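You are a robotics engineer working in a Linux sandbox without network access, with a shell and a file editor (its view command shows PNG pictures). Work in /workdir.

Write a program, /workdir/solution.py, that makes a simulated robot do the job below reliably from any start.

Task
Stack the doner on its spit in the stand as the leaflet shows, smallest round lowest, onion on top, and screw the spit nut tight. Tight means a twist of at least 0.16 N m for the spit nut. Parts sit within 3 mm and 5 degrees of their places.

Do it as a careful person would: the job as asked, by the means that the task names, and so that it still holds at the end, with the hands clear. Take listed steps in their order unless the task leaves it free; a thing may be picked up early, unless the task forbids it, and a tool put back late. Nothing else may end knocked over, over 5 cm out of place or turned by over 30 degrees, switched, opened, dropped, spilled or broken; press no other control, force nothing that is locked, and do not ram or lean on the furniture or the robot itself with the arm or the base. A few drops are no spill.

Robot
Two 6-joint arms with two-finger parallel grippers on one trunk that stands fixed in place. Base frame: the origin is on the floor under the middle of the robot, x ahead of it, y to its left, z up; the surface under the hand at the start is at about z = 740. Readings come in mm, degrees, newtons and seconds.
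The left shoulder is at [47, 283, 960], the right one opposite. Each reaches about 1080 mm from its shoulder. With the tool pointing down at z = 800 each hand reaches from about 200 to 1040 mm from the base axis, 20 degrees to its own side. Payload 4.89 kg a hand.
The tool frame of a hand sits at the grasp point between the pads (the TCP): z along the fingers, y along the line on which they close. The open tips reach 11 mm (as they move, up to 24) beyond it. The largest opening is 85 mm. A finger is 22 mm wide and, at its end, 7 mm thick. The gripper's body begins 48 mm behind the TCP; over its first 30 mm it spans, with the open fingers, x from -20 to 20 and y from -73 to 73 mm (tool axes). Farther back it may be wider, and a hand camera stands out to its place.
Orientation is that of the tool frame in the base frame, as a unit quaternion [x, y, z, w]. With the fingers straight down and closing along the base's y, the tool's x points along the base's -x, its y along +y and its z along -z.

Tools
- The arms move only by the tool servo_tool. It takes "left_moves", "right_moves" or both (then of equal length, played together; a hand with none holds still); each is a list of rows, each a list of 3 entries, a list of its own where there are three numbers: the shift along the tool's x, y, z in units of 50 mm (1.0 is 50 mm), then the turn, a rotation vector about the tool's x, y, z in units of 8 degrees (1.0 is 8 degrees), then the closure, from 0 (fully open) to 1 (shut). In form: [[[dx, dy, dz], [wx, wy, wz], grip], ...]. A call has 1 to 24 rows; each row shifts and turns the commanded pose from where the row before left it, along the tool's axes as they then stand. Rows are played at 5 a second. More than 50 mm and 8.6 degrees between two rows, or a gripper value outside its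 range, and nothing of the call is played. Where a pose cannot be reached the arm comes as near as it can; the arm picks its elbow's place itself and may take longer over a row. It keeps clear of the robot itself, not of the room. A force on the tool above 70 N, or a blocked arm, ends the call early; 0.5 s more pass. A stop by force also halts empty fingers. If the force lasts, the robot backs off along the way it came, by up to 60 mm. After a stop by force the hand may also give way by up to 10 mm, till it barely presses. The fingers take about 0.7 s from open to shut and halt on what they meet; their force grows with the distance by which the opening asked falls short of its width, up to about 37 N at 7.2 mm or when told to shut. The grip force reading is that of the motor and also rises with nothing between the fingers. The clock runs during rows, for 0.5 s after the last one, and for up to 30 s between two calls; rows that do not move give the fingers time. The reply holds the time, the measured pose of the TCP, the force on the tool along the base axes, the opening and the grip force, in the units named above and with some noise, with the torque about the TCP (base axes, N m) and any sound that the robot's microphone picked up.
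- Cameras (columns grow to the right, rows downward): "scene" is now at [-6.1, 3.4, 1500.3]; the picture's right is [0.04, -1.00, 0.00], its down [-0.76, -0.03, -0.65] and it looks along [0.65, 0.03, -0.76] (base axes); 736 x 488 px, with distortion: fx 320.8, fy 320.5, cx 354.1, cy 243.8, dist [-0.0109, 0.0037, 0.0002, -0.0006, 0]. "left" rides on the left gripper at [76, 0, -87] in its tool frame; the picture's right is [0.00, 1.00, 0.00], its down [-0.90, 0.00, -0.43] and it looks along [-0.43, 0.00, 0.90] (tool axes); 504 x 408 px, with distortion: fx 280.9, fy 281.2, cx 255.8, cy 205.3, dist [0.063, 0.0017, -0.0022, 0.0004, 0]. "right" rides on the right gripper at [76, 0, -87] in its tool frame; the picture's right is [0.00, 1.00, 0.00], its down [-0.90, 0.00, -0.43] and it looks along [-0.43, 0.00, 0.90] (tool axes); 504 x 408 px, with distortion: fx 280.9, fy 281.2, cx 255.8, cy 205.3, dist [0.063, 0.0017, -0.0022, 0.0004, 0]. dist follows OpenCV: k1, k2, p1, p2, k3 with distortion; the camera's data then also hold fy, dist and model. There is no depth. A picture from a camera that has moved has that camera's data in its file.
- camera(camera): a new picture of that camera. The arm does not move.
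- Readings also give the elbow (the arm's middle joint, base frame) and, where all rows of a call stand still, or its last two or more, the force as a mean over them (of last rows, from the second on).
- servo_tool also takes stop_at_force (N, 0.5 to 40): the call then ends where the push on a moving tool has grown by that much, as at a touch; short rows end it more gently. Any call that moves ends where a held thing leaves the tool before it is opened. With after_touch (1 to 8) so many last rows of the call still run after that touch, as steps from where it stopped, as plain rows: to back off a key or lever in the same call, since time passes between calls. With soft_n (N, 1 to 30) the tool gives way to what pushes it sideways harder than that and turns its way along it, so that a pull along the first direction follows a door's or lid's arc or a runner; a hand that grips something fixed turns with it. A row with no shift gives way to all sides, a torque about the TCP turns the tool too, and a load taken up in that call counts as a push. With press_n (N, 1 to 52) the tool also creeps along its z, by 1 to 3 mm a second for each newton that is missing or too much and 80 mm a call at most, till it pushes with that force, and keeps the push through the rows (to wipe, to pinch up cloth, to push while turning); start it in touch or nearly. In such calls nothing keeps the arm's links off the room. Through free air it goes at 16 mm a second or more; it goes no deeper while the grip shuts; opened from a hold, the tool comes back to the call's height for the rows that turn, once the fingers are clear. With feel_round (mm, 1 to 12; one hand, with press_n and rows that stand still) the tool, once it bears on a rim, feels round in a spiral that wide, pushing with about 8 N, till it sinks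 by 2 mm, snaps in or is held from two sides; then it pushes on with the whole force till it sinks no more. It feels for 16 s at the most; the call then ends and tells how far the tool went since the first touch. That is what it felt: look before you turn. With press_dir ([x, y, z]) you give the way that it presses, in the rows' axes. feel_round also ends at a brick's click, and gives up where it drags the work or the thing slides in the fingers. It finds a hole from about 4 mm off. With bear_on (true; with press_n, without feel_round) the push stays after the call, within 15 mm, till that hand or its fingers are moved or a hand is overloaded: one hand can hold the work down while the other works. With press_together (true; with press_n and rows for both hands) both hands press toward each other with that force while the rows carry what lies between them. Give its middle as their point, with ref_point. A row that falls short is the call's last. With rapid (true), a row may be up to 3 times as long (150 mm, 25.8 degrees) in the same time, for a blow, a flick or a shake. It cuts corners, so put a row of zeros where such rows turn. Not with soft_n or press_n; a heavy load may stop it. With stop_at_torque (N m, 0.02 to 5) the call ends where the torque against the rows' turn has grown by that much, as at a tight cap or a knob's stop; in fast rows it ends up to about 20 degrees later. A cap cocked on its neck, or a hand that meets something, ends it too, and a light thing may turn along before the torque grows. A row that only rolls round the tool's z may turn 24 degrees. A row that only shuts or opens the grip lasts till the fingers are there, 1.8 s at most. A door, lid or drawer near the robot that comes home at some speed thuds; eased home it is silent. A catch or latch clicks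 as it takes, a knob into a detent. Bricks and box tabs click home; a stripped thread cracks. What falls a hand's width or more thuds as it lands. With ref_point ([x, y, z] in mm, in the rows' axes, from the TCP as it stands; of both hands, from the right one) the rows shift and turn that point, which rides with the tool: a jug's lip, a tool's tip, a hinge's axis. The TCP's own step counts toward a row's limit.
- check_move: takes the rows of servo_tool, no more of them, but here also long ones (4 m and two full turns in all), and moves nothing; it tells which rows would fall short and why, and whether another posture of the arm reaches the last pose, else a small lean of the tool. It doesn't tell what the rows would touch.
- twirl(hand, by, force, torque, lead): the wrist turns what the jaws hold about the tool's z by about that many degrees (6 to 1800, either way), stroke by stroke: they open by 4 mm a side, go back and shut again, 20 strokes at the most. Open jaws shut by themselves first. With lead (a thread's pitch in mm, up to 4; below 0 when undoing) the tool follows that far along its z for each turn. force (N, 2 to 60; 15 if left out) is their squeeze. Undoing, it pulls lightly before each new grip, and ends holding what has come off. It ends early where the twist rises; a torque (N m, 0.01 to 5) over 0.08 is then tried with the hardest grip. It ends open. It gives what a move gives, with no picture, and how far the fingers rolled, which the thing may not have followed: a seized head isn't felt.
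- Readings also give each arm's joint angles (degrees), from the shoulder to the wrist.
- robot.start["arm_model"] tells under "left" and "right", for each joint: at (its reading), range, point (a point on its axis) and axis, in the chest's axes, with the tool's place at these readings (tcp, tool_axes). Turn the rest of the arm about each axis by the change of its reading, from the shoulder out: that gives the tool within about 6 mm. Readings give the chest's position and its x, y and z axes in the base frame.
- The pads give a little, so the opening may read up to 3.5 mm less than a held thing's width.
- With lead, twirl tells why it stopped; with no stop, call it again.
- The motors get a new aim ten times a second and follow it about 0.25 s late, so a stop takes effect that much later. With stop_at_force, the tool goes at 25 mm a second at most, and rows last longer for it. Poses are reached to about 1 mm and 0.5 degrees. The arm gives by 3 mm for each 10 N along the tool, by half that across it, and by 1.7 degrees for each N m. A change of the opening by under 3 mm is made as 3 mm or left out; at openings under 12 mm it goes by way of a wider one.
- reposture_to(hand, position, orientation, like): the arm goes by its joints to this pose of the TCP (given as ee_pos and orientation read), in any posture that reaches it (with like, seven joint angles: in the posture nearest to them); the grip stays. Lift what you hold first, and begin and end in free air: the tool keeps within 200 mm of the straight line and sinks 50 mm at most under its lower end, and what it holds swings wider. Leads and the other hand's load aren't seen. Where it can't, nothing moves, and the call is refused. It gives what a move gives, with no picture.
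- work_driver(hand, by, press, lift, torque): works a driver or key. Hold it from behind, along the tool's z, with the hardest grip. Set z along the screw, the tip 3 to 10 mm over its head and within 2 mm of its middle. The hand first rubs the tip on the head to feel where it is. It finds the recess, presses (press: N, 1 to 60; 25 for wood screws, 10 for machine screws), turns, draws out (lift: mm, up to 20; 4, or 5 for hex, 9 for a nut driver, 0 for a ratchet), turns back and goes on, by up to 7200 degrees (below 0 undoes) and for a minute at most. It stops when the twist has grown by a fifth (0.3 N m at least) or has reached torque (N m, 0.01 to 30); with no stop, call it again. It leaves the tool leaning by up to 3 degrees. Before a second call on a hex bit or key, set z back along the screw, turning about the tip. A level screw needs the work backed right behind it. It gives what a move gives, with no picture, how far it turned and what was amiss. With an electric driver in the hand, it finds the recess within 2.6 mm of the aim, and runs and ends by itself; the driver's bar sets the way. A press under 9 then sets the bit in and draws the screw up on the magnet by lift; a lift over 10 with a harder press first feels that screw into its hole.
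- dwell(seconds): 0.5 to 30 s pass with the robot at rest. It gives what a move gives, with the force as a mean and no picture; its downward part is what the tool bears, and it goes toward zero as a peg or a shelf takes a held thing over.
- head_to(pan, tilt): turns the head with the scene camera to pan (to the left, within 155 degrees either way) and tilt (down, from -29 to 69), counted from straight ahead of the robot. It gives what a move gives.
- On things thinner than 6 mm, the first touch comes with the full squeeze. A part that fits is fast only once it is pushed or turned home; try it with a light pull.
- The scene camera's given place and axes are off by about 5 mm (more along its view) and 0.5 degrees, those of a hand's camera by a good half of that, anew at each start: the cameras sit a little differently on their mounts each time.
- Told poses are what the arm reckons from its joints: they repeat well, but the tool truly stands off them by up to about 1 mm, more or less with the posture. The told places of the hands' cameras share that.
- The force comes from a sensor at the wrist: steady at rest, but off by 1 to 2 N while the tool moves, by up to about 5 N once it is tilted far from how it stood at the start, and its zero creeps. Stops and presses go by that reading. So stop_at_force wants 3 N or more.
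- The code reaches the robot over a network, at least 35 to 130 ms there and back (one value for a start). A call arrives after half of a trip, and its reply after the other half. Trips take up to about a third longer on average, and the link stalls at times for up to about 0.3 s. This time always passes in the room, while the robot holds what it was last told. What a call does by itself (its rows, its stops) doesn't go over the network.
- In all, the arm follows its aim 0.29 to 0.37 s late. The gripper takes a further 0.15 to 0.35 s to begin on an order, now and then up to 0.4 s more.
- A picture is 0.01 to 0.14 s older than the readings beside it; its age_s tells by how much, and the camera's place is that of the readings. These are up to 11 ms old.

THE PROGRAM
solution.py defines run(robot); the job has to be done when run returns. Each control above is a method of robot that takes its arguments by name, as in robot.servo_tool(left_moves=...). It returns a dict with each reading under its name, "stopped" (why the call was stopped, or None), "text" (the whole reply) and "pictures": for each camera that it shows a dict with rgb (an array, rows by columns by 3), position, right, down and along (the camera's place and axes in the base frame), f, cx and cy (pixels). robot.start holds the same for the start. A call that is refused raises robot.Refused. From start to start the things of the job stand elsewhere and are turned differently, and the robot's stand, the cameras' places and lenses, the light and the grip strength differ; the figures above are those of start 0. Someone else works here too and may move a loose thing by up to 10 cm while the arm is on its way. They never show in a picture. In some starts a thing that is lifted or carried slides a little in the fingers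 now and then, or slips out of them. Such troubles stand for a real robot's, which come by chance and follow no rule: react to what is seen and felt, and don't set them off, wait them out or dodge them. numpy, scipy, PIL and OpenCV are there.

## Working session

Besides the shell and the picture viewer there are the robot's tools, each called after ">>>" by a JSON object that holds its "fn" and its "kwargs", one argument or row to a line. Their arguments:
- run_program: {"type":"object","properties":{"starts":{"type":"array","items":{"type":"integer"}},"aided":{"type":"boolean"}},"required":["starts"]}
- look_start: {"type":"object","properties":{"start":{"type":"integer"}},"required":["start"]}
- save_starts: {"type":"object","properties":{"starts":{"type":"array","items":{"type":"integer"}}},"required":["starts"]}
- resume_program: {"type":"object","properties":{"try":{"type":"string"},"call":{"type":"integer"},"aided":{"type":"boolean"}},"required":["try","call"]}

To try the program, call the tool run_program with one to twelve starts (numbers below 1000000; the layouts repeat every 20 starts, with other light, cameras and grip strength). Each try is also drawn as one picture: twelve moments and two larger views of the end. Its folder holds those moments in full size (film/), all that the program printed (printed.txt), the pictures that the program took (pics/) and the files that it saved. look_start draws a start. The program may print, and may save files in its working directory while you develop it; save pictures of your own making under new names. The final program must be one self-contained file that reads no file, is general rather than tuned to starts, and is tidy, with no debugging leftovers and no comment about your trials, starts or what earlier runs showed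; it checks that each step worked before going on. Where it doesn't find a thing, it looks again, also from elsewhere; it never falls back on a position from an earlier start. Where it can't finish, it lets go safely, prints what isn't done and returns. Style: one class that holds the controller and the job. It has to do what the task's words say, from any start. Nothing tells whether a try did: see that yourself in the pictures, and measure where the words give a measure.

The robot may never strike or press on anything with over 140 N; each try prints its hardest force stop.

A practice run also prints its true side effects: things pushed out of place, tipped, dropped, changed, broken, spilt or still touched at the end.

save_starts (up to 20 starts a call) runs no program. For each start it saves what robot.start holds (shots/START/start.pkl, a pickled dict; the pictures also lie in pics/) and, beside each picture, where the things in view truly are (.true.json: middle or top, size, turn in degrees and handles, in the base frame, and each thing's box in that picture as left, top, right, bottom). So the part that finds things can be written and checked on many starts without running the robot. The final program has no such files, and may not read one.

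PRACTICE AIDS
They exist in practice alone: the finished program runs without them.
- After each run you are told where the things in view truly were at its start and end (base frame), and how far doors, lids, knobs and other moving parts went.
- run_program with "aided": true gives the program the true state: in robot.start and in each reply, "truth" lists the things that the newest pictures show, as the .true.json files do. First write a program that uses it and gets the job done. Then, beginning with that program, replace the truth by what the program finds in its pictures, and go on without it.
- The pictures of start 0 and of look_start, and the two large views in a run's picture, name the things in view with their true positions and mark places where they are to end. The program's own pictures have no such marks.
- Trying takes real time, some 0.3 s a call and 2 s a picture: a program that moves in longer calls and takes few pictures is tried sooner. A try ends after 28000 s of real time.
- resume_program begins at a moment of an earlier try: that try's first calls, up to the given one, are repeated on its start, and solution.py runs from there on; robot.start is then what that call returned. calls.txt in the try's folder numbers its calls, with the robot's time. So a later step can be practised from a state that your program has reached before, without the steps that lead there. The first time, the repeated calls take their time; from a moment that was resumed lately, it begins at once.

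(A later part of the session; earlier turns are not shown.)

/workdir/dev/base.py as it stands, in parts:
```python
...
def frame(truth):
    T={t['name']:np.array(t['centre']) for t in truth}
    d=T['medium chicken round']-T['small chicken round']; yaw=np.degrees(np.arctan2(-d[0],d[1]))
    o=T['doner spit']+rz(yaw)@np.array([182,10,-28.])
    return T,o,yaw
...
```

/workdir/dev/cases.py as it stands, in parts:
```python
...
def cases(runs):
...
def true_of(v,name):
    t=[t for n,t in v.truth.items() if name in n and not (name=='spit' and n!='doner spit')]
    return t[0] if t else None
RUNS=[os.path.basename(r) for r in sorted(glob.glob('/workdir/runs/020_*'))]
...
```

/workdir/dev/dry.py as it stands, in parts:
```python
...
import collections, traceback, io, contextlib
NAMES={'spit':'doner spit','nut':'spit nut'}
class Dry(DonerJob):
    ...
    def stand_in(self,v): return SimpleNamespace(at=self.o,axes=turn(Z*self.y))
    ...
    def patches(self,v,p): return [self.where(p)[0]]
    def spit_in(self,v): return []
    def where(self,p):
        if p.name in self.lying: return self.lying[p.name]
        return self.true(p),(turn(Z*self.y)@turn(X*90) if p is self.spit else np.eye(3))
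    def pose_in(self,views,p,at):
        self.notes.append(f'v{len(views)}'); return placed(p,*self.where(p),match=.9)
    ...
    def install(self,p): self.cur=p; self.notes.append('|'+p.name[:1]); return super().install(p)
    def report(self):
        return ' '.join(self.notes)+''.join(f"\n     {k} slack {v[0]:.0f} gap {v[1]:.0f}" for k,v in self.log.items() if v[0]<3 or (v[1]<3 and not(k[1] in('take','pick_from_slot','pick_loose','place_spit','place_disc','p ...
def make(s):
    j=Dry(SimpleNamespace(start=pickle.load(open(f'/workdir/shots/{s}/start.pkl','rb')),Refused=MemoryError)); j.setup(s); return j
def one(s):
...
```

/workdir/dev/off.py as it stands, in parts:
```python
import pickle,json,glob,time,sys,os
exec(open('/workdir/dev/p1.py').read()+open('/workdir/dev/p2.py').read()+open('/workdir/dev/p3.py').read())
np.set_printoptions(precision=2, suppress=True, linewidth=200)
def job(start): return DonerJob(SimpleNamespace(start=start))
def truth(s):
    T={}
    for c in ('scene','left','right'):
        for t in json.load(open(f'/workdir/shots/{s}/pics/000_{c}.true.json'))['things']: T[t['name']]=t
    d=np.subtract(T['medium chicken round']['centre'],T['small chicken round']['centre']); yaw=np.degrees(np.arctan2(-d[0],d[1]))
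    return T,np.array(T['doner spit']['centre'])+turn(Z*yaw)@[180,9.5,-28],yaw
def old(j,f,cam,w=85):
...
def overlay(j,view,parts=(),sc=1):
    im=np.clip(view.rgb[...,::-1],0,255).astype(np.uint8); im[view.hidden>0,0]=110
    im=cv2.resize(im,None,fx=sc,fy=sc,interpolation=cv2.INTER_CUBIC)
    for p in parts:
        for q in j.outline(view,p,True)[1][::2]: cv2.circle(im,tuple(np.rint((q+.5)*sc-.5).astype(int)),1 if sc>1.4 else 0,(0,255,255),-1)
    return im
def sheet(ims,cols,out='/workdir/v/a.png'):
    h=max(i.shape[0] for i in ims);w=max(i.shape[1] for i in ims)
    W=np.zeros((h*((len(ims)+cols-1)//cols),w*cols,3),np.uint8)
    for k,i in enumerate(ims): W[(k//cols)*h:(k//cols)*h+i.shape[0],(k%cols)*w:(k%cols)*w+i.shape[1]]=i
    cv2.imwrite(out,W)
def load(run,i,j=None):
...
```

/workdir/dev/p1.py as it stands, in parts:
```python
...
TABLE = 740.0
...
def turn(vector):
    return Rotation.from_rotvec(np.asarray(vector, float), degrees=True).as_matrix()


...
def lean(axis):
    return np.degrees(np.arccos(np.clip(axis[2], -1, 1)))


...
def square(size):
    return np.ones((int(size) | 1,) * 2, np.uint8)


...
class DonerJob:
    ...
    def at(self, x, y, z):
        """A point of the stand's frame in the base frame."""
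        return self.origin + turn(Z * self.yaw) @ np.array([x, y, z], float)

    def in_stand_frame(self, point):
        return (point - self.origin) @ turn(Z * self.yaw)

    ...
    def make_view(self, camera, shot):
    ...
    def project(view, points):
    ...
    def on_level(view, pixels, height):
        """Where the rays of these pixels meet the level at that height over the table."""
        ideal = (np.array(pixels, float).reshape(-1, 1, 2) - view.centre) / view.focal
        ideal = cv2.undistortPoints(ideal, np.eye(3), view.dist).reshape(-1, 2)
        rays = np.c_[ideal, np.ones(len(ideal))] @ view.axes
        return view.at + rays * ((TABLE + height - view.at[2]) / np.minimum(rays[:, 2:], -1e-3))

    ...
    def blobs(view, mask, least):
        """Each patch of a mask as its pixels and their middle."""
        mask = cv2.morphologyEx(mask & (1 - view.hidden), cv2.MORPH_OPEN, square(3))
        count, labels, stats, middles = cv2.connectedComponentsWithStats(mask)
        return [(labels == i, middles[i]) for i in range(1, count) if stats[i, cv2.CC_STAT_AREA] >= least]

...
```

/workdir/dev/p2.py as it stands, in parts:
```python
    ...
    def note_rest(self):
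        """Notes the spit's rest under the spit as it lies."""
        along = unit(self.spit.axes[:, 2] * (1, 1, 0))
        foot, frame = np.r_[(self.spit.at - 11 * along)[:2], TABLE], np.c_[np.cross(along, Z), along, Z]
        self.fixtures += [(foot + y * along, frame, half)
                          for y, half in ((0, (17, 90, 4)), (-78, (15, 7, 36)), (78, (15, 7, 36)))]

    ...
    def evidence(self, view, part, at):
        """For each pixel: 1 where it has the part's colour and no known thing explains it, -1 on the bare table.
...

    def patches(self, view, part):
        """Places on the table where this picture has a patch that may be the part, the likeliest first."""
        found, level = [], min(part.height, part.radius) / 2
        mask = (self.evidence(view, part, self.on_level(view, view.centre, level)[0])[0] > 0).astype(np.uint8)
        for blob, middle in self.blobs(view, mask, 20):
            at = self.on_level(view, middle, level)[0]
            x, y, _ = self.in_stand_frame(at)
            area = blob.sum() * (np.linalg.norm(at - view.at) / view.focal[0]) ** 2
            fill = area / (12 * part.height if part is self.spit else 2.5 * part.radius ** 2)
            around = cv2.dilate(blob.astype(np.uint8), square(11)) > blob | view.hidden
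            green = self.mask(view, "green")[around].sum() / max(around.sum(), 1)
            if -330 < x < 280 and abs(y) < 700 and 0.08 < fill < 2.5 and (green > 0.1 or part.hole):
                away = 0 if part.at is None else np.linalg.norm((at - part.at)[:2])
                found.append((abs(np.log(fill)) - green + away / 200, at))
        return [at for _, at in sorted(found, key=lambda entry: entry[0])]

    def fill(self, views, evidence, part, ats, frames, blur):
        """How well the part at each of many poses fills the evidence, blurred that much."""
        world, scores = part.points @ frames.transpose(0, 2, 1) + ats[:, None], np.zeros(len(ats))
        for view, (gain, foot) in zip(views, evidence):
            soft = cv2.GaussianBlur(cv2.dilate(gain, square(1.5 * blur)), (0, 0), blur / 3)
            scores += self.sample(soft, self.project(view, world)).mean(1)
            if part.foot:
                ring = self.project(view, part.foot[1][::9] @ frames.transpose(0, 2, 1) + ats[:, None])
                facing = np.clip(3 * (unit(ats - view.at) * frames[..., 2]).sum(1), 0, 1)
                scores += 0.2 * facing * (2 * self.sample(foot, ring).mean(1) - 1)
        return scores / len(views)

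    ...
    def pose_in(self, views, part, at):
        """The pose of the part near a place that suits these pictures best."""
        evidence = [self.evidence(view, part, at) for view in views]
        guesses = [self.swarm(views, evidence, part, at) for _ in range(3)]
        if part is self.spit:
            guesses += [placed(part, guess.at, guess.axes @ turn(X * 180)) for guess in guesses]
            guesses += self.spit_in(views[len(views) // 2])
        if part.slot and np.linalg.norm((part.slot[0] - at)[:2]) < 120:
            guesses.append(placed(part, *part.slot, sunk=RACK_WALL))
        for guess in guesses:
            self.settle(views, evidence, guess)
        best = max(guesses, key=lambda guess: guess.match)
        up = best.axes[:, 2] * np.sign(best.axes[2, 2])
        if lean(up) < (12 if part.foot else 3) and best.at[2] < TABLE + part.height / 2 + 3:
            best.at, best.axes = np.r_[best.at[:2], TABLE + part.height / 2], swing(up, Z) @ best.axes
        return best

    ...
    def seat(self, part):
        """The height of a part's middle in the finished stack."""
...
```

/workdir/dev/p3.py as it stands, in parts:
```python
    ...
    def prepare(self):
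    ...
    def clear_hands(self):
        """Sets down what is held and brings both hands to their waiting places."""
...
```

```bash
cd /workdir/dev && sed -i "s/'lower','screw_nut') and v\[1\]>-3/'lower','screw_nut') and v[1]>-4/" dry.py && OMP_NUM_THREADS=1 python3 dry.py 2>&1 | sed 's/ L g0 t[0-9]*//g; s/ R g0 t[0-9]*//g; s/ t90//g' | cut -c1-230 | tail -50
```

```text
0 [697. -28.] -4 rows 1337 5s |s v5 R g29 t30 h0 t60 +-5 |p h-40 +18 |s h-40 +8 |s h40 +8 |m h30 +8 |m h-30 +8 |l h-30 +8 |l h30 +8 |o v5 R g28 t0 h33 t0 +-4 |n v5 R g20 t10 h120 t10 +5 
1 [756.  22.] 7 rows 1381 4s |s v5 R g29 t30 h0 t60 +-5 |p h-40 +18 |s h-40 +8 |s h40 +8 |m h30 +8 |m h-30 +8 |l h-30 +8 |l h30 +8 |o v5 R g28 t0 h89 t0 +-4 |n v5 R g32 t0 h59 t0 +5 
2 [700. -72.] 6 rows 1379 4s |s v5 R g29 t30 h0 t60 +-5 |p h-40 +18 |s h-40 +8 |s h40 +8 |m h30 +8 |m h-30 +8 |l h-30 +8 |l h30 +8 |o v5 R g28 t0 h88 t0 +-4 |n v5 R g32 t0 h58 t0 +5 
3 [678.   8.] 0 rows 1358 4s |s v5 R g29 t30 h0 t60 +-5 |p h-40 +18 |s h-40 +8 |s h5 +8 |m h30 +8 |m h-30 +8 |l h-30 +8 |l h30 +8 |o v5 R g28 t0 h98 t0 +-4 |n v5 R g31 t0 h66 t0 +5 
4 [690. -37.] -6 rows 1343 4s |s v5 R g29 t30 h0 t60 +-5 |p h-40 +18 |s h-40 +8 |s h40 +8 |m h30 +8 |m h-30 +8 |l h-30 +8 |l h30 +8 |o v5 R g26 t0 h120 t0 +-4 |n v5 R g32 t0 h31 t0 +5 
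5 [767.   4.] 0 rows 1369 4s |s v5 R g29 t30 h0 t60 +-5 |p h-40 +18 |s h-40 +8 |s h40 +8 |m h30 +8 |m h-30 +8 |l h-30 +8 |l h30 +8 |o v5 R g28 t0 h83 t0 +-4 |n v5 R g18 t0 h160 t0 +5 
6 [691. -79.] -7 rows 1376 4s |s v5 R g29 t30 h0 t60 +-5 |p h-40 +18 |s h-40 +8 |s h40 +8 |m h30 +8 |m h-30 +8 |l h-30 +8 |l h30 +8 |o v5 R g20 t0 h-151 t0 +-4 |n v5 R g28 t0 h136 t0 +5 
7 [762.  74.] 3 rows 1389 4s |s v5 R g29 t30 h-0 t60 +-5 |p h-40 +18 |s h-40 +8 |s h5 +8 |m h30 +8 |m h-30 +8 |l h-30 +8 |l h30 +8 |o v5 R g27 t10 h-30 t10 +-4 |n v5 R g30 t10 h60 t10 +5 
8 [638. -11.] 1 rows 1362 5s |s v5 R g29 t30 h0 t60 +-5 |p h-40 +18 |s h-40 +8 |s h5 +8 |m h30 +8 |m h-30 +8 |l h-30 +8 |l h30 +8 |o v4 R g3 t10 h-60 t10 +-4 |n v5 R g32 t0 h23 t0 +5
     ('onion', 'lower', 'right') slack 34 gap -7 
9 [754.  87.] 5 rows 1357 4s |s v5 R g29 t30 h0 t60 +-5 |p h-40 +18 |s h-40 +8 |s h5 +8 |m h30 +8 |m h-30 +8 |l h-30 +8 |l h30 +8 |o v5 R g27 t10 h60 t10 +-4 |n v5 R g26 t10 h-30 t10 +5 
10 [ 675. -184.] -3 rows 1370 4s |s v5 R g29 t30 h0 t60 +-5 |p h-40 +18 |s h-40 +8 |s h40 +8 |m h30 +8 |m h-30 +8 |l h-30 +8 |l h30 +8 |o v5 R g28 t0 h79 t0 +-4 |n v5 R g20 t0 h171 t0 +5 
11 [635.  67.] 2 rows 1347 4s |s v5 R g29 t30 h0 t60 +-5 |p h-40 +18 |s h-10 +8 |s h40 +8 |m h30 +8 |m h-30 +8 |l h-30 +8 |l h30 +8 |o v5 R g26 t10 h120 t10 +-4 |n v5 R g21 t0 h84 t0 +5 
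12 [673.  66.] 2 rows 1381 4s |s v5 R g29 t30 h0 t60 +-5 |p h-40 +18 |s h-40 +8 |s h5 +8 |m h30 +8 |m h-30 +8 |l h-30 +8 |l h30 +8 |o v5 R g28 t0 h84 t0 +-4 |n v5 R g32 t0 h24 t0 +5 
13 [642.  12.] 7 rows 1375 3s |s v5 R g29 t30 h0 t60 +-5 |p h-40 +18 |s h-40 +8 |s h5 +8 |m h30 +8 |m h-30 +8 |l h-30 +8 |l h30 +8 |o v5 R g28 t0 h44 t0 +-4 |n v5 R g29 t0 h74 t0 +5 
14 [ 764. -210.] -5 rows 1315 5s |s v5 R g29 t30 h0 t60 +-5 |p h-40 +18 |s h-40 +8 |s h40 +8 |m h30 +8 |m h-30 +8 |l h-30 +8 |l h30 +8 |o v5 R g14 t0 h106 t0 +-4 |n v4 R g9 t10 h-60 t10 +5 
15 [773. -51.] -5 rows 1346 4s |s v5 R g29 t30 h0 t60 +-5 |p h-40 +18 |s h-40 +8 |s h40 +8 |m h30 +8 |m h-30 +8 |l h-30 +8 |l h30 +8 |o v5 R g28 t0 h62 t0 +-4 |n v5 R g23 t0 h121 t0 +5 
16 [643. -61.] -2 rows 1340 4s |s v5 R g29 t30 h0 t60 +-5 |p h-40 +18 |s h-40 +8 |s h40 +8 |m h30 +8 |m h-30 +8 |l h-30 +8 |l h30 +8 |o v5 R g28 t0 h35 t0 +-4 |n v5 R g25 t10 h120 t10 +5 
17 [819. -42.] 5 rows 1337 4s |s v5 R g29 t30 h0 t60 +-5 |p h-40 +18 |s h-40 +8 |s h5 +8 |m h30 +8 |m h-30 +8 |l h-30 +8 |l h30 +8 |o v5 R g26 t10 h60 t10 +-4 |n v5 R g30 t10 h60 t10 +5
     ('nut', 'clear_hands', 'right') slack -1 gap 57 
18 [695.  38.] 3 rows 1344 4s |s v5 R g29 t30 h0 t60 +-5 |p h-40 +18 |s h-40 +8 |s h40 +8 |m h30 +8 |m h-30 +8 |l h-30 +8 |l h30 +8 |o v5 R g28 t0 h70 t0 +-4 |n v5 R g30 t10 h105 t10 +5 
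19 [658.  32.] -1 rows 1363 5s |s v5 R g29 t30 h0 t60 +-5 |p h-40 +18 |s h-40 +8 |s h35 +8 |m h30 +8 |m h-30 +8 |l h-30 +8 |l h30 +8 |o v5 R g28 t0 h36 t0 +-4 |n v5 R g26 t20 h120 t20 +5 
```

```bash
cd /workdir/dev && cat > t20.py <<'EOF'
from off import *
def one(s):
    st=pickle.load(open(f'/workdir/shots/{s}/start.pkl','rb')); j=job(st); T,o,y=truth(s)
    v=j.make_view('scene',st['pictures']['scene']); stand=j.stand_in(v); j.origin,j.yaw=o,y
    v=j.make_view('scene',st['pictures']['scene'])
    out=[f"{s} stand {None if not stand else (stand.at-o)[:2].round()}"]
    for p in [j.plate]+j.rounds:
        n=[k for k in T if k==p.name or (p.name=='plate' and 'plate' in k)][0]
        p.at,p.axes,p.match=np.array(T[n]['centre'],float),turn(Z*y)@turn(X*90),1
        foot=np.r_[p.at[:2],TABLE]; j.fixtures+=[(foot,turn(Z*y),h) for h in ((60,42,4),(46,22,37))]
    for p,n in ((j.onion,'onion'),(j.nut,'spit nut'),(j.spit,'doner spit')):
        t=np.array([T[k]['centre'] for k in T if k==n or (n=='onion' and n in k)][0])
        c=j.patches(v,p)
        if p is j.spit: c=[g.at for g in j.spit_in(v)][:1]+c
        out.append(f"{p.name} {j.in_stand_frame(t)[:2].round()} "+str([int(np.linalg.norm((a-t)[:2])) for a in c][:5]))
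    return ' | '.join(out)
from multiprocessing import Pool
print('\n'.join(Pool(2).map(one,range(20))))
EOF
OMP_NUM_THREADS=1 python3 t20.py
```

```text
0 stand [-1.  2.] | onion [-183. -283.] [3] | nut [  -6. -109.] [4, 311, 596, 506, 413] | spit [-180.  -10.] [13, 283, 420, 519, 330]
1 stand [-10.  -1.] | onion [-104. -397.] [16] | nut [-162. -276.] [6, 626, 549, 265, 837] | spit [-180.   -9.] [21, 436, 408, 359, 546]
2 stand [2. 5.] | onion [ -50. -396.] [9, 520] | nut [-162. -231.] [3, 471, 647, 177, 365] | spit [-180.  -10.] [7, 15, 422, 370, 329]
3 stand [-4. 10.] | onion [-154. -377.] [14] | nut [ -99. -142.] [8, 411, 709, 509, 271] | spit [-180.   -9.] [9, 396, 369, 575, 333]
4 stand [-8.  2.] | onion [ -63. -136.] [14] | nut [-170. -243.] [6, 781, 454, 369, 641] | spit [-180.   -9.] [18, 473, 555, 176, 93]
5 stand [-8.  4.] | onion [ -81. -405.] [14] | nut [ 126. -347.] [484, 18, 519, 998, 652] | spit [-180.  -10.] [18, 101, 392, 415, 332]
6 stand [ 0. -0.] | onion [  85. -128.] [6] | nut [-143. -327.] [4, 870, 770, 242, 719] | spit [-180.  -10.] [13, 470, 311, 556, 458]
7 stand [ 1. -6.] | onion [-224. -179.] [6] | nut [ -18. -394.] [7, 861, 785, 315, 782] | spit [-180.  -10.] [24, 92, 184, 454, 111]
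8 stand [ 9. -3.] | onion [142. -27.] [7] | nut [-188. -172.] [7, 751, 295, 429, 335] | spit [-180.   -9.] [5, 492, 358, 432, 447]
9 stand [ 3. -4.] | onion [ -86. -119.] [5] | nut [-136. -358.] [7, 661, 543, 804, 323] | spit [-180.  -10.] [11, 93, 529, 340, 162]
10 stand [-2.  0.] | onion [-190. -421.] [6] | nut [ 129. -336.] [745, 895, 931, 456, 509] | spit [-180.  -10.] [2, 424, 363, 606, 799]
11 stand [11.  6.] | onion [ -35. -108.] [9] | nut [  -8. -381.] [343, 321, 298, 858, 18] | spit [-180.   -9.] [13, 388, 82, 410, 11]
12 stand [-6.  3.] | onion [-108. -397.] [12] | nut [-217. -185.] [5, 128, 523, 515, 458] | spit [-180.   -9.] [17, 95, 418, 83, 402]
13 stand [-10.   6.] | onion [-200. -207.] [13] | nut [ -60. -398.] [10, 313, 797, 354, 534] | spit [-180.   -9.] [8, 303, 196, 756, 488]
14 stand [-4.  4.] | onion [ -23. -129.] [12] | nut [111. -64.] [5, 630, 647, 531, 415] | spit [-180.   -9.] [13, 461, 204, 751, 623]
15 stand [  1. -11.] | onion [-185. -380.] [11] | nut [ -32. -143.] [525, 16, 321, 477, 444] | spit [-180.  -10.] [8, 392, 480, 370, 510]
16 stand [-19. -10.] | onion [-202. -246.] [19] | nut [ -26. -112.] [17, 472, 466, 553, 621] | spit [-180.   -9.] [16, 253, 443, 569, 388]
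17 stand [20.  3.] | onion [ -98. -107.] [13] | nut [-224. -309.] [22, 499, 276, 279, 77] | spit [-180.   -9.] [25, 472, 158, 405, 385]
18 stand [ -7. -11.] | onion [-142. -435.] [14] | nut [ -44. -118.] [10, 403, 574, 321, 433] | spit [-180.   -9.] [11, 448, 426, 103, 325]
19 stand [4. 4.] | onion [-181. -200.] [5] | nut [-98. -18.] [200, 8, 564, 644, 702] | spit [-180.  -10.] [6, 192, 419, 402, 460]
```

```bash
cd /workdir/dev && cat > t21.py <<'EOF'
from off import *
ims=[]
for s in (5,10,11,15):
    st=pickle.load(open(f'/workdir/shots/{s}/start.pkl','rb')); j=job(st); T,o,y=truth(s)
    v=j.make_view('scene',st['pictures']['scene']); stand=j.stand_in(v); j.origin,j.yaw=o,y
    v=j.make_view('scene',st['pictures']['scene'])
    im=overlay(j,v)
    for k,a in enumerate(j.patches(v,j.nut)[:6]):
        u=j.project(v,a).astype(int); cv2.circle(im,tuple(map(int,u)),12,(0,0,255),1); cv2.putText(im,str(k),(int(u[0])+12,int(u[1])),0,.5,(0,255,255))
    u=j.project(v,np.array(T['spit nut']['centre'],float)).astype(int); cv2.circle(im,tuple(map(int,u)),16,(255,255,255),1)
    ims.append(im[90:400,90:650])
sheet(ims,2)
EOF
python3 t21.py
```

```text
(no output)
```

View /workdir/v/a.png

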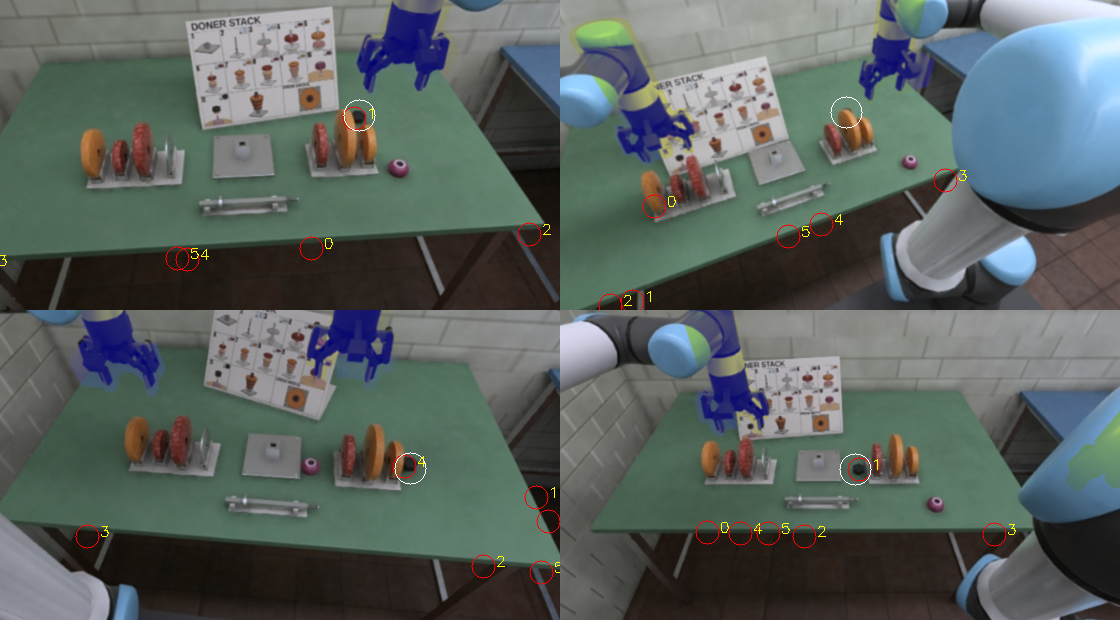

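```bash
cd /workdir/dev && python3 - <<'EOF'
s=open('p2.py').read()
old=s[s.index("        for blob, middle in self.blobs(view, mask, 20):"):s.index("    def fill(")]
new='''        table = max((blob for blob, _ in self.blobs(view, self.mask(view, "green"), 0)), key=np.sum, default=mask)
        table = cv2.convexHull(np.argwhere(table | view.hidden > 0)[:, ::-1].astype(np.int32)) if False else table
        for blob, middle in self.blobs(view, mask, 20):
'''
EOF
python3 - <<'EOF'
import re
s=open('/workdir/dev/p2.py').read()
a=s.index("    def patches(self, view, part):"); b=s.index("    def fill(")
new='''    def patches(self, view, part):
        """Places on the table where this picture has a patch that may be the part, the likeliest first."""
        found, level = [], min(part.height, part.radius) / 2
        mask = (self.evidence(view, part, self.on_level(view, view.centre, level)[0])[0] > 0).astype(np.uint8)
        green = np.argwhere(cv2.morphologyEx(self.mask(view, "green"), cv2.MORPH_OPEN, square(9)))[::7, ::-1]
        green = self.in_stand_frame(self.on_level(view, np.r_[green, [view.centre]], 0))[:, :2]
        table = cv2.convexHull(green[(abs(green) < (450, 900)).all(1) | (np.arange(len(green)) == 0)].astype(np.float32))
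        for blob, middle in self.blobs(view, mask, 20):
            at = self.on_level(view, middle, level)[0]
            x, y, _ = self.in_stand_frame(at)
            area = blob.sum() * (np.linalg.norm(at - view.at) / view.focal[0]) ** 2
            fill = area / (12 * part.height if part is self.spit else 2.5 * part.radius ** 2)
            around = cv2.dilate(blob.astype(np.uint8), square(11)) > blob | view.hidden
            green = self.mask(view, "green")[around].sum() / max(around.sum(), 1)
            if cv2.pointPolygonTest(table, (x, y), True) > 15 and x < 280 and 0.08 < fill < 2.5 and (green > 0.1 or part.hole):
                away = 0 if part.at is None else np.linalg.norm((at - part.at)[:2])
                found.append((abs(np.log(fill)) - green + away / 200, at))
        return [at for _, at in sorted(found, key=lambda entry: entry[0])]

'''
open('/workdir/dev/p2.py','w').write(s[:a]+new+s[b:])
EOF
OMP_NUM_THREADS=1 python3 t20.py | cut -d'|' -f2-4
```

```text
 onion [-183. -283.] [3] | nut [  -6. -109.] [4, 506] | spit [-180.  -10.] [13, 283, 420, 330]
 onion [-104. -397.] [16] | nut [-162. -276.] [6] | spit [-180.   -9.] [21, 436, 408, 359]
 onion [ -50. -396.] [9, 520] | nut [-162. -231.] [3, 647, 177] | spit [-180.  -10.] [7, 15, 422, 370, 329]
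 onion [-154. -377.] [14] | nut [ -99. -142.] [8, 542, 192] | spit [-180.   -9.] [9, 396, 369, 333, 96]
 onion [ -63. -136.] [14] | nut [-170. -243.] [6, 641, 150, 122] | spit [-180.   -9.] [18, 473, 176, 93, 394]
 onion [ -81. -405.] [14] | nut [ 126. -347.] [18, 757, 49, 175] | spit [-180.  -10.] [18, 101, 392, 415, 332]
 onion [  85. -128.] [6] | nut [-143. -327.] [4, 719, 100] | spit [-180.  -10.] [13, 470, 311, 458, 361]
 onion [-224. -179.] [6] | nut [ -18. -394.] [7, 782, 30] | spit [-180.  -10.] [24, 92, 184, 454, 111]
 onion [142. -27.] [7] | nut [-188. -172.] [7, 579] | spit [-180.   -9.] [5, 492, 358, 447, 106]
 onion [ -86. -119.] [5] | nut [-136. -358.] [7, 755, 98] | spit [-180.  -10.] [11, 93, 529, 340, 162]
 onion [-190. -421.] [6] | nut [ 129. -336.] [745] | spit [-180.  -10.] [2, 424, 433]
 onion [ -35. -108.] [9] | nut [  -8. -381.] [18] | spit [-180.   -9.] [13, 388, 82, 11, 466]
 onion [-108. -397.] [12] | nut [-217. -185.] [5, 222] | spit [-180.   -9.] [17, 95, 418, 83, 402]
 onion [-200. -207.] [13] | nut [ -60. -398.] [10, 797] | spit [-180.   -9.] [8, 303, 196, 488, 352]
 onion [ -23. -129.] [12] | nut [111. -64.] [5] | spit [-180.   -9.] [13, 461, 204, 394]
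 onion [-185. -380.] [11] | nut [ -32. -143.] [16] | spit [-180.  -10.] [8, 392, 480, 370, 399]
 onion [-202. -246.] [19] | nut [ -26. -112.] [17, 496] | spit [-180.   -9.] [16, 253, 443, 388, 110]
 onion [ -98. -107.] [13] | nut [-224. -309.] [22] | spit [-180.   -9.] [25, 472, 158, 405, 385]
 onion [-142. -435.] [14] | nut [ -44. -118.] [10, 495] | spit [-180.   -9.] [11, 448, 426, 103, 325]
 onion [-181. -200.] [5] | nut [-98. -18.] [8, 320] | spit [-180.  -10.] [6, 192, 402, 460, 362]
```

```bash
cd /workdir/dev && python3 - <<'EOF'
s=open('/workdir/dev/p2.py').read()
a=s.index("        green = np.argwhere(cv2.morphologyEx"); b=s.index("        for blob, middle in self.blobs(view, mask, 20):")
s=s[:a]+"        table = self.table_in(view)\n"+s[b:]
s=s.replace('''    def patches(self, view, part):''','''    def table_in(self, view):
        """The outline of what this picture shows of the table top, in the stand's frame."""
        green = cv2.morphologyEx(self.mask(view, "green"), cv2.MORPH_OPEN, square(9))
        points = self.in_stand_frame(self.on_level(view, np.r_[np.argwhere(green)[::7, ::-1], [view.centre]], 0))
        return cv2.convexHull(np.clip(points[:, :2], (-450, -900), (300, 900)).astype(np.float32))

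    def patches(self, view, part):''')
s=s.replace("> 15 and x < 280 and 0.08","> 15 and 0.08")
open('/workdir/dev/p2.py','w').write(s)
EOF
OMP_NUM_THREADS=1 python3 t20.py | cut -d'|' -f3 | tr '\n' ' '; echo
cat > t22.py <<'EOF'
from cases import *
for c in cases(RUNS):
    if not c['near']: continue
    j,v=load(c['run'],c['near'][0]); t=true_of(v,c['name'])
    if t: print(c['run'][9:],c['name'][:14],j.in_stand_frame(np.array(t['centre'],float)).round(),t.get('tilt'),end=' | ')
EOF
python3 t22.py; cat loc.py
```

```text
 nut [  -6. -109.] [4, 506]   nut [-162. -276.] [6]   nut [-162. -231.] [3, 647, 177]   nut [ -99. -142.] [8, 542, 192]   nut [-170. -243.] [6, 641, 150, 122]   nut [ 126. -347.] [18, 757, 49, 175]   nut [-143. -327.] [4, 719, 100]   nut [ -18. -394.] [7, 782, 30]   nut [-188. -172.] [7, 579]   nut [-136. -358.] [7, 755, 98]   nut [ 129. -336.] [745]   nut [  -8. -381.] [18]   nut [-217. -185.] [5, 222]   nut [ -60. -398.] [10, 797]   nut [111. -64.] [5]   nut [ -32. -143.] [16]   nut [ -26. -112.] [17, 496]   nut [-224. -309.] [22]   nut [ -44. -118.] [10, 495]   nut [-98. -18.] [8, 320]  
12 onion [-135. -361.   13.] 180 | 12 nut [-122. -251.   14.] 180 | 12 plate [-41.  95.   8.] 173 | 12 small lamb rou [-48. 288.  65.] 128 | 12 small chicken  [ -30. -323.   56.] 90 | 12 medium lamb ro [ -28. -199.   61.] 90 | 12 medium chicken [-55. 433.  31.] 20 | 12 large chicken  [ -35. -263.   80.] 90 | 15 spit [-104.  -33.   13.] 94 | 15 onion [-240. -361.   13.] 0 | 15 plate [-79. 109.  19.] 160 | 15 small lamb rou [-34. 329.  66.] 53 | 15 small chicken  [ -32. -324.   56.] 90 | 15 medium lamb ro [-124. -220.   53.] 120 | 15 medium chicken [-151.  556.   11.] 0 | 15 large lamb rou [-33. 246.  74.] 90 | 15 large chicken  [ -75. -153.   42.] 12 | 2 nut [-147.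 -249.   14.] 180 | 2 plate [-33. 133.  20.] 22 | 2 small lamb rou [-27. 308.  49.] 90 | 2 medium lamb ro [ -26. -200.   61.] 90 | 2 medium chicken [ -8. 457.  14.] 3 | 2 large lamb rou [114. 333.  11.] 0 | 2 large chicken  [ -57. -294.   80.] 90 | 4 onion [ -38. -118.   13.] 0 | 4 nut [-155. -405.   14.] 0 | 4 plate [-137.  303.    5.] 4 | 4 small lamb rou [-34. 308.  50.] 90 | 4 small chicken  [ -27. -324.   55.] 90 | 4 medium lamb ro [ -40. -158.   44.] 7 | 4 medium chicken [-71. 417.  35.] 156 | 4 large chicken  [ -24. -276.   80.] 137 | 6 spit [-183.   -8.   30.] 90 | 6 onion [   5. -124.   13.] 0 | 6 plate [-30. 183.  56.] 90 | 6 small lamb rou [-199.  192.   44.] 90 | 6 small chicken  [ -29. -324.   56.] 90 | 6 medium lamb ro [ -34. -200.   62.] 90 | 6 medium chicken [-42. 285.  87.] 115 | 6 large chicken  [-238. -280.   11.] 180 | 7 spit [-205.  -15.   13.] 94 | 7 medium lamb ro [ -31. -159.   36.] 152 | 7 medium chicken [-34. 369.  68.] 90 | 7 large chicken  [  19. -108.   43.] 19 | from cases import *
def frames_along(axes):
    first = unit(np.cross(axes, (0.36, 0.48, 0.8)))
    return np.stack([first, np.cross(axes, first), axes], -1)
def square(size):
    return np.ones((int(size) | 1,) * 2, np.uint8)
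class L(DonerJob):
    def furniture(self):
        frame = turn(Z * self.yaw)
        return self.fixtures + [(self.origin, frame, half) for half in ((STAND_HALF, STAND_HALF, STAND_TOP), (18, 18, SOCKET_TOP))]

    def evidence(self, view, part, at):
        """For each pixel: 1 where it has the part's colour and no known thing explains it, -1 on the bare table.
        Also gives the pixels that have the colour of the part's foot."""
        scale = view.focal[0] / np.linalg.norm(at - view.at)
        own, foot = self.mask(view, part.colour or "grey"), None
        known = [solid @ other.axes.T + other.at for other in self.parts for solid in other.solids
                 if other is not part and other.match and other.colour == part.colour]
        if not part.colour:
            known += [box(np.negative(half), half) @ axes.T + middle for middle, axes, half in self.furniture()]
        known = cv2.dilate(self.paint(view, known), square(5))
        known |= cv2.morphologyEx(own, cv2.MORPH_OPEN, square(scale * (2 * part.radius + 6)))
        if part.foot:
            foot = self.mask(view, part.foot[0]) & cv2.morphologyEx(own, cv2.MORPH_CLOSE, square(scale * 30))
            foot |= self.mask(view, part.foot[0]) & cv2.dilate(own, square(scale * 36)) if part is self.nut else 0
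            own = own | foot
        gain = np.where(own, 1.0 - known, np.where(self.mask(view, "green"), -1.0, -0.2))
        return np.where(view.hidden, 0, gain).astype(np.float32), foot

    def swarm(self, views, part, at, spread):
        """The pose near a place that best fills the pictures' evidence, found by a shrinking swarm of guesses."""
        rng, size = self.rng, max(part.radius, part.height / 2)
        solids = part.solids[:1] * 3 + part.solids[1:]
        a, b = np.concatenate([rng.choice(solid, (120 // len(solids), 2)) for solid in solids]).transpose(1, 0, 2)
        points = a + rng.uniform(0, 1, (len(a), 1)) ** (1 if part is self.spit else 3) * (b - a)
        evidence = [self.evidence(view, part, at) for view in views]
        ats = np.r_[at[:2], TABLE + 0.7 * part.radius] + rng.normal(0, (spread, spread, 0.4 * part.radius), (3000, 3))
        ups = unit(rng.normal(0, (1, 1, 0.1 if part is self.spit else 1), (3000, 3)))
        for blur in np.geomspace(min(size / 5, 14), 0.8, 14):
            frames = frames_along(ups)
            world = points @ frames.transpose(0, 2, 1)
            ats[:, 2] = np.maximum(ats[:, 2], TABLE - world[..., 2].min(1))
            scores = np.zeros(len(ats))
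            for view, (gain, foot) in zip(views, evidence):
                soft = cv2.GaussianBlur(cv2.dilate(gain, square(1.5 * blur)), (0, 0), blur / 3)
                scores += self.sample(soft, self.project(view, world + ats[:, None])).mean(1)
                if part.foot:
                    ring = self.project(view, part.foot[1][::9] @ frames.transpose(0, 2, 1) + ats[:, None])
                    facing = np.clip(3 * (unit(ats - view.at) * ups).sum(1), 0, 1)
                    scores += 0.2 * facing * (2 * self.sample(foot, ring).mean(1) - 1)
            best = np.argsort(-scores)[:60]
            found = placed(part, ats[best[0]], frames[best[0]], match=scores[best[0]] / len(views))
            best = np.tile(best, 12)
            ats = ats[best] + rng.normal(0, blur, (len(best), 3))
            ups = unit(ups[best] + rng.normal(0, 1.5 * blur / size, (len(best), 3)))
        return found

    def polish(self, views, guess):
        """Settles a rough pose on the edges. Gives how well it then fits, from 0 to 1."""
        spin = 10 if guess.name == "nut" else 0
        tilt = 80 / max(guess.radius, guess.height / 2)
        for size in (4, 3, 2, 1.2):
            offsets = self.rng.normal(0, size, (500, 6)) * (1, 1, 1, tilt, tilt, spin)
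            score = self.sweep(views, guess, guess.axes, np.r_[np.zeros((1, 6)), offsets])
        share = self.fit(views, guess, guess.axes, (2, 2, 2, 3, 3, spin / 2))
        return score, share

def one(c):
    if len(c['near'])<2: return None
    j,v=load(c['run'],c['near'][0]); j.__class__=L; j.rng=np.random.default_rng(0)
    views=[load(c['run'],i,j)[1] for i in c['near']]
    part=[p for p in j.parts if p.name==c['name']][0]
    t=[t for t in (true_of(v,c['name']) for v in views) if t]
    if not t: return None
    t=t[0]
    if c['name'] in('spit','onion','nut'):
        d=[pickle.load(open(f,'rb')) for f in sorted(glob.glob(f"/workdir/runs/{c['run']}/v*.pkl"))]
        d=[x for x in d if len(x['fixtures'])>5][0]; j.fixtures=d['fixtures']
        for p,(a,x,g,m) in list(zip(j.parts,d['parts']))[1:8]: p.at,p.axes,p.match=a,x,m
    t0=time.time(); seed=c['seed']+np.r_[j.rng.normal(0,15,2),0]; G=[]
    for k in range(3):
        g=j.swarm(views,part,seed,30); e0=g.at-t['centre']; l0=lean(g.axes[:,2])
        G.append((*j.polish(views,g),g,e0,l0))
    if part is j.spit:
        G+=[(*j.polish(views,h),h,x[3],x[4]) for x in G for h in [placed(x[2],x[2].at,x[2].axes@turn(X*180))]]
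    score,share,g,e0,l0=max(G,key=lambda x:x[0]+x[1]+.5*x[2].match); e=g.at-t['centre']; l=lean(g.axes[:,2])
    fold=(lambda a:a) if part.foot else (lambda a:min(a,180-a))
    bad=np.linalg.norm(e)>3.5 or abs(fold(l)-fold(t['tilt']))>4
    txt=f"{c['run'][9:]:>2} {c['name'][:12]:12} n{len(views)} t{t['tilt']:3} m{g.match:.2f} e{np.linalg.norm(e0):4.1f}/{fold(l0)-fold(t['tilt']):3.0f} -> s{score:.2f} f{share:.2f} e{np.linalg.norm(e):4.1f}/{fold(l)-fold(t['tilt']):3.0f} {time.time()-t0:.0f}s {'BAD' if bad else ''}"
    ims=[]
    if bad:
        for v in views:
            u=j.project(v,np.array(t['centre'],float)).astype(int); h=110
            ims.append(cv2.resize(overlay(j,v,[g])[max(0,u[1]-h):u[1]+h,max(0,u[0]-h):u[0]+h],(160,160)))
        ims+= [ims[0]*0]*(3-len(ims))
    return txt,ims
if __name__=='__main__':
    from multiprocessing import Pool
    R=[r for r in Pool(2).map(one,cases(RUNS)) if r]
    T=[r[0] for r in R if 'BAD' in r[0] or any(k in r[0] for k in ('spit','nut','onion','plate'))]; print(len(R))
    for a,b in zip(T[::2],T[1::2]+['']): print(f'{a:75}| {b}')
    ims=sum((r[1] for r in R),[])
    if ims: sheet(ims[:36],6)
```

```bash
cd /workdir/dev && cat > loc2.py <<'EOF'
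from cases import *
def one(c):
    if len(c['near'])<2: return None
    j,v=load(c['run'],c['near'][0])
    views=[load(c['run'],i,j)[1] for i in c['near']]
    part=[p for p in j.parts if p.name==c['name']][0]
    t=[t for t in (true_of(v,c['name']) for v in views) if t]
    if not t: return None
    t=t[0]
    d=[pickle.load(open(f,'rb')) for f in sorted(glob.glob(f"/workdir/runs/{c['run']}/v*.pkl"))]
    d=[x for x in d if len(x['fixtures'])>5][0]
    for p,(a,x,g,m) in list(zip(j.parts,d['parts']))[1:8]:
        p.slot=a,x
        if c['name'] in('spit','onion','nut'): p.at,p.axes,p.match=a,x,m
    j.fixtures=d['fixtures']; part.match=0
    t0=time.time(); seed=c['seed']+np.r_[j.random.normal(0,15,2),0]
    g=j.pose_in(views,part,seed); e=g.at-t['centre']; l=lean(g.axes[:,2])
    fold=(lambda a:a) if part.foot else (lambda a:min(a,180-a))
    bad=np.linalg.norm(e)>3.5 or abs(fold(l)-fold(t['tilt']))>4 or g.match<.65
    txt=f"{c['run'][9:]:>2} {c['name'][:12]:12} n{len(views)} t{t['tilt']:3} m{g.match:.2f} e{np.linalg.norm(e):4.1f}/{fold(l)-fold(t['tilt']):3.0f} {time.time()-t0:.0f}s {'BAD' if bad else ''}"
    return txt,(int(c['run'][9:]),c['name'],g.at,g.axes,bad)
if __name__=='__main__':
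    from multiprocessing import Pool
    R=[r for r in Pool(2).map(one,cases(RUNS)) if r]
    T=[r[0] for r in R]
    for k in range(0,len(T),3): print('|'.join(f'{a:50}' for a in T[k:k+3]))
    pickle.dump([r[1] for r in R],open('/workdir/v/dropped.pkl','wb'))
EOF
OMP_NUM_THREADS=1 python3 loc2.py
cat > dry2.py <<'EOF'
from dry import *
def one(c):
    s,name,at,axes,bad=c
    j=make(s); out=io.StringIO(); t=time.time()
    with contextlib.redirect_stdout(out):
        j.prepare(); j.log.clear(); j.notes=[]
        part=[p for p in j.parts if p.name==name][0]
        j.spit.at,j.spit.axes=j.where(j.spit); j.note_rest()
        for p in j.parts:
            if p is part: break
            p.at,p.axes,p.match=j.at(0,0,j.seat(p)),np.eye(3),1; j.done.append(p)
        j.lying[name]=at,axes; part.match=0; part.at=at; j.failures=1
        try: j.install(part); j.clear_hands()
        except RuntimeError as e: print('FAIL',e)
    return f"{s} {name[:14]} {j.in_stand_frame(at).round()} t{lean(axes[:,2]):.0f} {time.time()-t:.0f}s "+j.report()+' '+out.getvalue().strip()
if __name__=='__main__':
    from multiprocessing import Pool
    print('\n'.join(Pool(2).map(one,[c for c in pickle.load(open('/workdir/v/dropped.pkl','rb'))])))
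EOF
OMP_NUM_THREADS=1 python3 dry2.py 2>&1 | tail -90
```

```text
12 onion        n3 t180 m0.88 e 1.6/ -0 2s        |12 nut          n3 t180 m0.86 e 0.7/ -0 1s        |12 plate        n3 t173 m0.86 e 1.7/ -1 2s        
12 small lamb r n3 t128 m0.61 e23.3/ 17 2s BAD    |12 small chicke n3 t 90 m0.74 e 0.7/ -1 2s        |12 medium lamb  n3 t 90 m0.80 e 1.9/ -3 2s        
12 medium chick n3 t 20 m0.98 e 0.4/ -1 2s        |12 large chicke n3 t 90 m0.95 e 1.4/ -1 2s        |15 spit         n3 t 94 m0.76 e 1.3/  1 3s        
15 onion        n3 t  0 m0.94 e 0.6/  0 1s        |15 plate        n3 t160 m0.82 e 0.9/ -1 2s        |15 small lamb r n3 t 53 m0.62 e 5.1/ 24 2s BAD    
15 small chicke n3 t 90 m0.75 e 1.7/ -4 2s        |15 medium lamb  n3 t120 m0.91 e 1.1/ -0 2s        |15 medium chick n3 t  0 m0.98 e 1.2/  0 1s        
15 large lamb r n3 t 90 m0.94 e 0.6/ -1 2s        |15 large chicke n3 t 12 m0.96 e 1.6/  1 1s        | 2 nut          n3 t180 m0.84 e 1.3/ -0 1s        
 2 plate        n3 t 22 m0.86 e 1.4/  2 2s        | 2 small lamb r n3 t 90 m0.67 e 2.0/ -1 2s        | 2 medium lamb  n3 t 90 m0.82 e 1.0/ -0 2s        
 2 medium chick n3 t  3 m0.96 e 1.4/  0 2s        | 2 large lamb r n3 t  0 m0.94 e 0.2/  0 1s        | 2 large chicke n3 t 90 m0.93 e 0.7/ -1 2s        
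 4 onion        n3 t  0 m0.75 e 0.6/  0 2s        | 4 nut          n3 t  0 m0.90 e 0.4/  0 1s        | 4 plate        n3 t  4 m0.93 e 3.2/ -4 1s        
 4 small lamb r n3 t 90 m0.70 e 1.4/ -2 2s        | 4 small chicke n3 t 90 m0.78 e 0.5/ -3 2s        | 4 medium lamb  n3 t  7 m0.79 e 2.9/  9 2s BAD    
 4 medium chick n3 t156 m0.98 e 1.5/ -0 2s        | 4 large chicke n3 t137 m0.96 e 0.6/ -0 2s        | 6 spit         n3 t 90 m0.67 e 1.2/ -0 3s        
 6 onion        n3 t  0 m0.72 e 0.9/  0 1s        | 6 plate        n3 t 90 m0.60 e 1.8/ -0 2s BAD    | 6 small lamb r n3 t 90 m0.92 e 0.7/ -1 1s        
 6 small chicke n3 t 90 m0.68 e 0.7/ -2 2s        | 6 medium lamb  n3 t 90 m0.82 e 1.0/ -1 2s        | 6 medium chick n3 t115 m0.88 e 1.2/ -1 2s        
 6 large chicke n3 t180 m0.95 e 0.3/  0 1s        | 7 spit         n3 t 94 m0.67 e 0.6/ -1 3s        | 7 medium lamb  n3 t152 m0.85 e 1.0/ -0 1s        
 7 medium chick n3 t 90 m0.96 e 0.3/ -0 2s        | 7 large chicke n3 t 19 m0.96 e 1.5/  0 1s        
12 onion [-132. -362.   13.] t180 2s |o v5 R g32 t0 L g0 t87 h-120 t10 +-4 
12 nut [-121. -251.   14.] t180 3s |n v5 R g28 t0 L g0 t90 h146 t0 +5
     ('nut', 'hand_over', 'right') slack 3 gap 23 
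12 plate [-38.  95.   7.] t6 2s |p v5 L g16 t39 R g0 t90 h10 t90 +18 
12 small lamb rou [-45. 292.  42.] t69 1s |s v5 L g-3 t51 R g0 t75 h10 t90 +8 
12 small chicken  [ -27. -324.   56.] t91 1s |s v5 R g0 t75 h5 t90 +8 
12 medium lamb ro [ -26. -198.   62.] t93 1s |m v5 R g0 t65 h30 t90 +8 
12 medium chicken [-54. 433.  31.] t161 1s |m v5 L g38 t26 R g0 t90 h30 t90 +8 
12 large chicken  [ -32. -262.   80.] t91 1s |l v5 R g0 t45 h30 t90 +8 
15 spit [-104.  -34.   12.] t93 1s |s v5 R g11 t33 h0 t60 +-5 
15 onion [-241. -361.   13.] t0 2s |o v5 R g28 t0 h-147 t0 +-4 
15 plate [-77. 108.  18.] t19 1s |p v5 L g29 t26 R g0 t90 h40 t90 +18 
15 small lamb rou [-34. 327.  71.] t77 1s |s v5 L g1 t56 R g0 t75 h40 t90 +8 
15 small chicken  [ -32. -324.   56.] t94 1s |s v5 R g0 t75 h40 t90 +8 
15 medium lamb ro [-124. -222.   53.] t60 1s |m v5 R g42 t15 L g0 t90 h-30 t90 +8 
15 medium chicken [-148.  554.   11.] t180 1s |m v5 L g33 t45 R g0 t90 h30 t90 +8 
15 large lamb rou [-32. 245.  73.] t91 1s |l v5 L g0 t45 h-30 t90 +8 
15 large chicken  [ -75. -156.   41.] t167 1s |l v5 R g25 t34 L g0 t90 h-30 t90 +8 
2 nut [-148. -249.   14.] t180 3s |n v5 R g28 t0 L g0 t90 h153 t0 +5 
2 plate [-32. 131.  21.] t156 1s |p v5 L g20 t21 R g0 t90 h40 t90 +18
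     ('plate', 'hand_over', 'right') slack -10 gap 23 
2 small lamb rou [-28. 308.  49.] t91 1s |s v5 L g0 t75 h-40 t90 +8 
2 medium lamb ro [ -27. -201.   61.] t90 1s |m v5 R g0 t65 h30 t90 +8 
2 medium chicken [ -8. 455.  13.] t177 1s |m v5 L g28 t42 R g0 t90 h30 t90 +8
     ('medium chicken round', 'hand_over', 'right') slack -10 gap 22 
2 large lamb rou [115. 332.  11.] t180 1s |l v5 L g25 t45 R g0 t90 h30 t90 +8
     ('large lamb round', 'hand_over', 'right') slack -10 gap 22 
2 large chicken  [ -57. -294.   80.] t91 1s |l v5 R g86 t5 L g0 t75 h-30 t90 +8 
4 onion [ -37. -118.   13.] t0 2s |o v5 R g6 t0 h183 t0 +-4
     ('onion', 'lower', 'right') slack 31 gap -7 
4 nut [-154. -406.   14.] t0 1s |n v5 R g32 t0 h-115 t0 +5 
4 plate [-136.  301.    2.] t0 2s |p v5 L g11 t45 R g0 t90 h40 t90 +18 
4 small lamb rou [-34. 308.  49.] t92 1s |s v5 L g0 t75 h-40 t90 +8 
4 small chicken  [ -26. -324.   55.] t93 1s |s v5 R g0 t75 h40 t90 +8 
4 medium lamb ro [ -39. -160.   42.] t164 1s |m v5 R g21 t32 L g0 t90 h-30 t90 +8 
4 medium chicken [-71. 416.  34.] t24 1s |m v5 L g25 t21 R g0 t90 h30 t90 +8 
4 large chicken  [ -24. -276.   80.] t137 1s |l v5 R g49 t4 L g0 t90 h-30 t90 +8 
6 spit [-181.   -8.   30.] t90 1s |s v5 R g31 t30 h0 t60 +-5 
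6 onion [   5. -123.   13.] t0 2s |o v5 R g6 t0 h132 t0 +-4
     ('onion', 'lower', 'right') slack 33 gap -7 
6 plate [-28. 183.  54.] t90 1s |p v5 L g0 t70 h-40 t90 +18 
6 small lamb rou [-197.  192.   44.] t89 1s |s v5 L g80 t1 R g0 t75 h40 t90 +8 
6 small chicken  [ -28. -324.   56.] t92 1s |s v5 R g0 t75 h40 t90 +8 
6 medium lamb ro [ -34. -201.   62.] t89 1s |m v5 R g0 t65 h30 t90 +8 
6 medium chicken [-40. 285.  86.] t64 1s |m v5 L g34 t19 R g0 t90 h30 t90 +8 
6 large chicken  [-237. -280.   11.] t180 1s |l v4 R g29 t45 L g0 t90 h-30 t90 +8 
7 spit [-204.  -16.   13.] t95 1s |s v5 R g6 t35 h-0 t60 +-5 
7 medium lamb ro [ -31. -160.   35.] t152 1s |m v5 R g21 t17 L g0 t90 h-30 t90 +8 
7 medium chicken [-34. 369.  68.] t90 1s |m v5 L g0 t60 h-30 t90 +8 
7 large chicken  [  19. -109.   42.] t19 1s |l v5 R g7 t26 L g0 t90 h-30 t90 +8 
```

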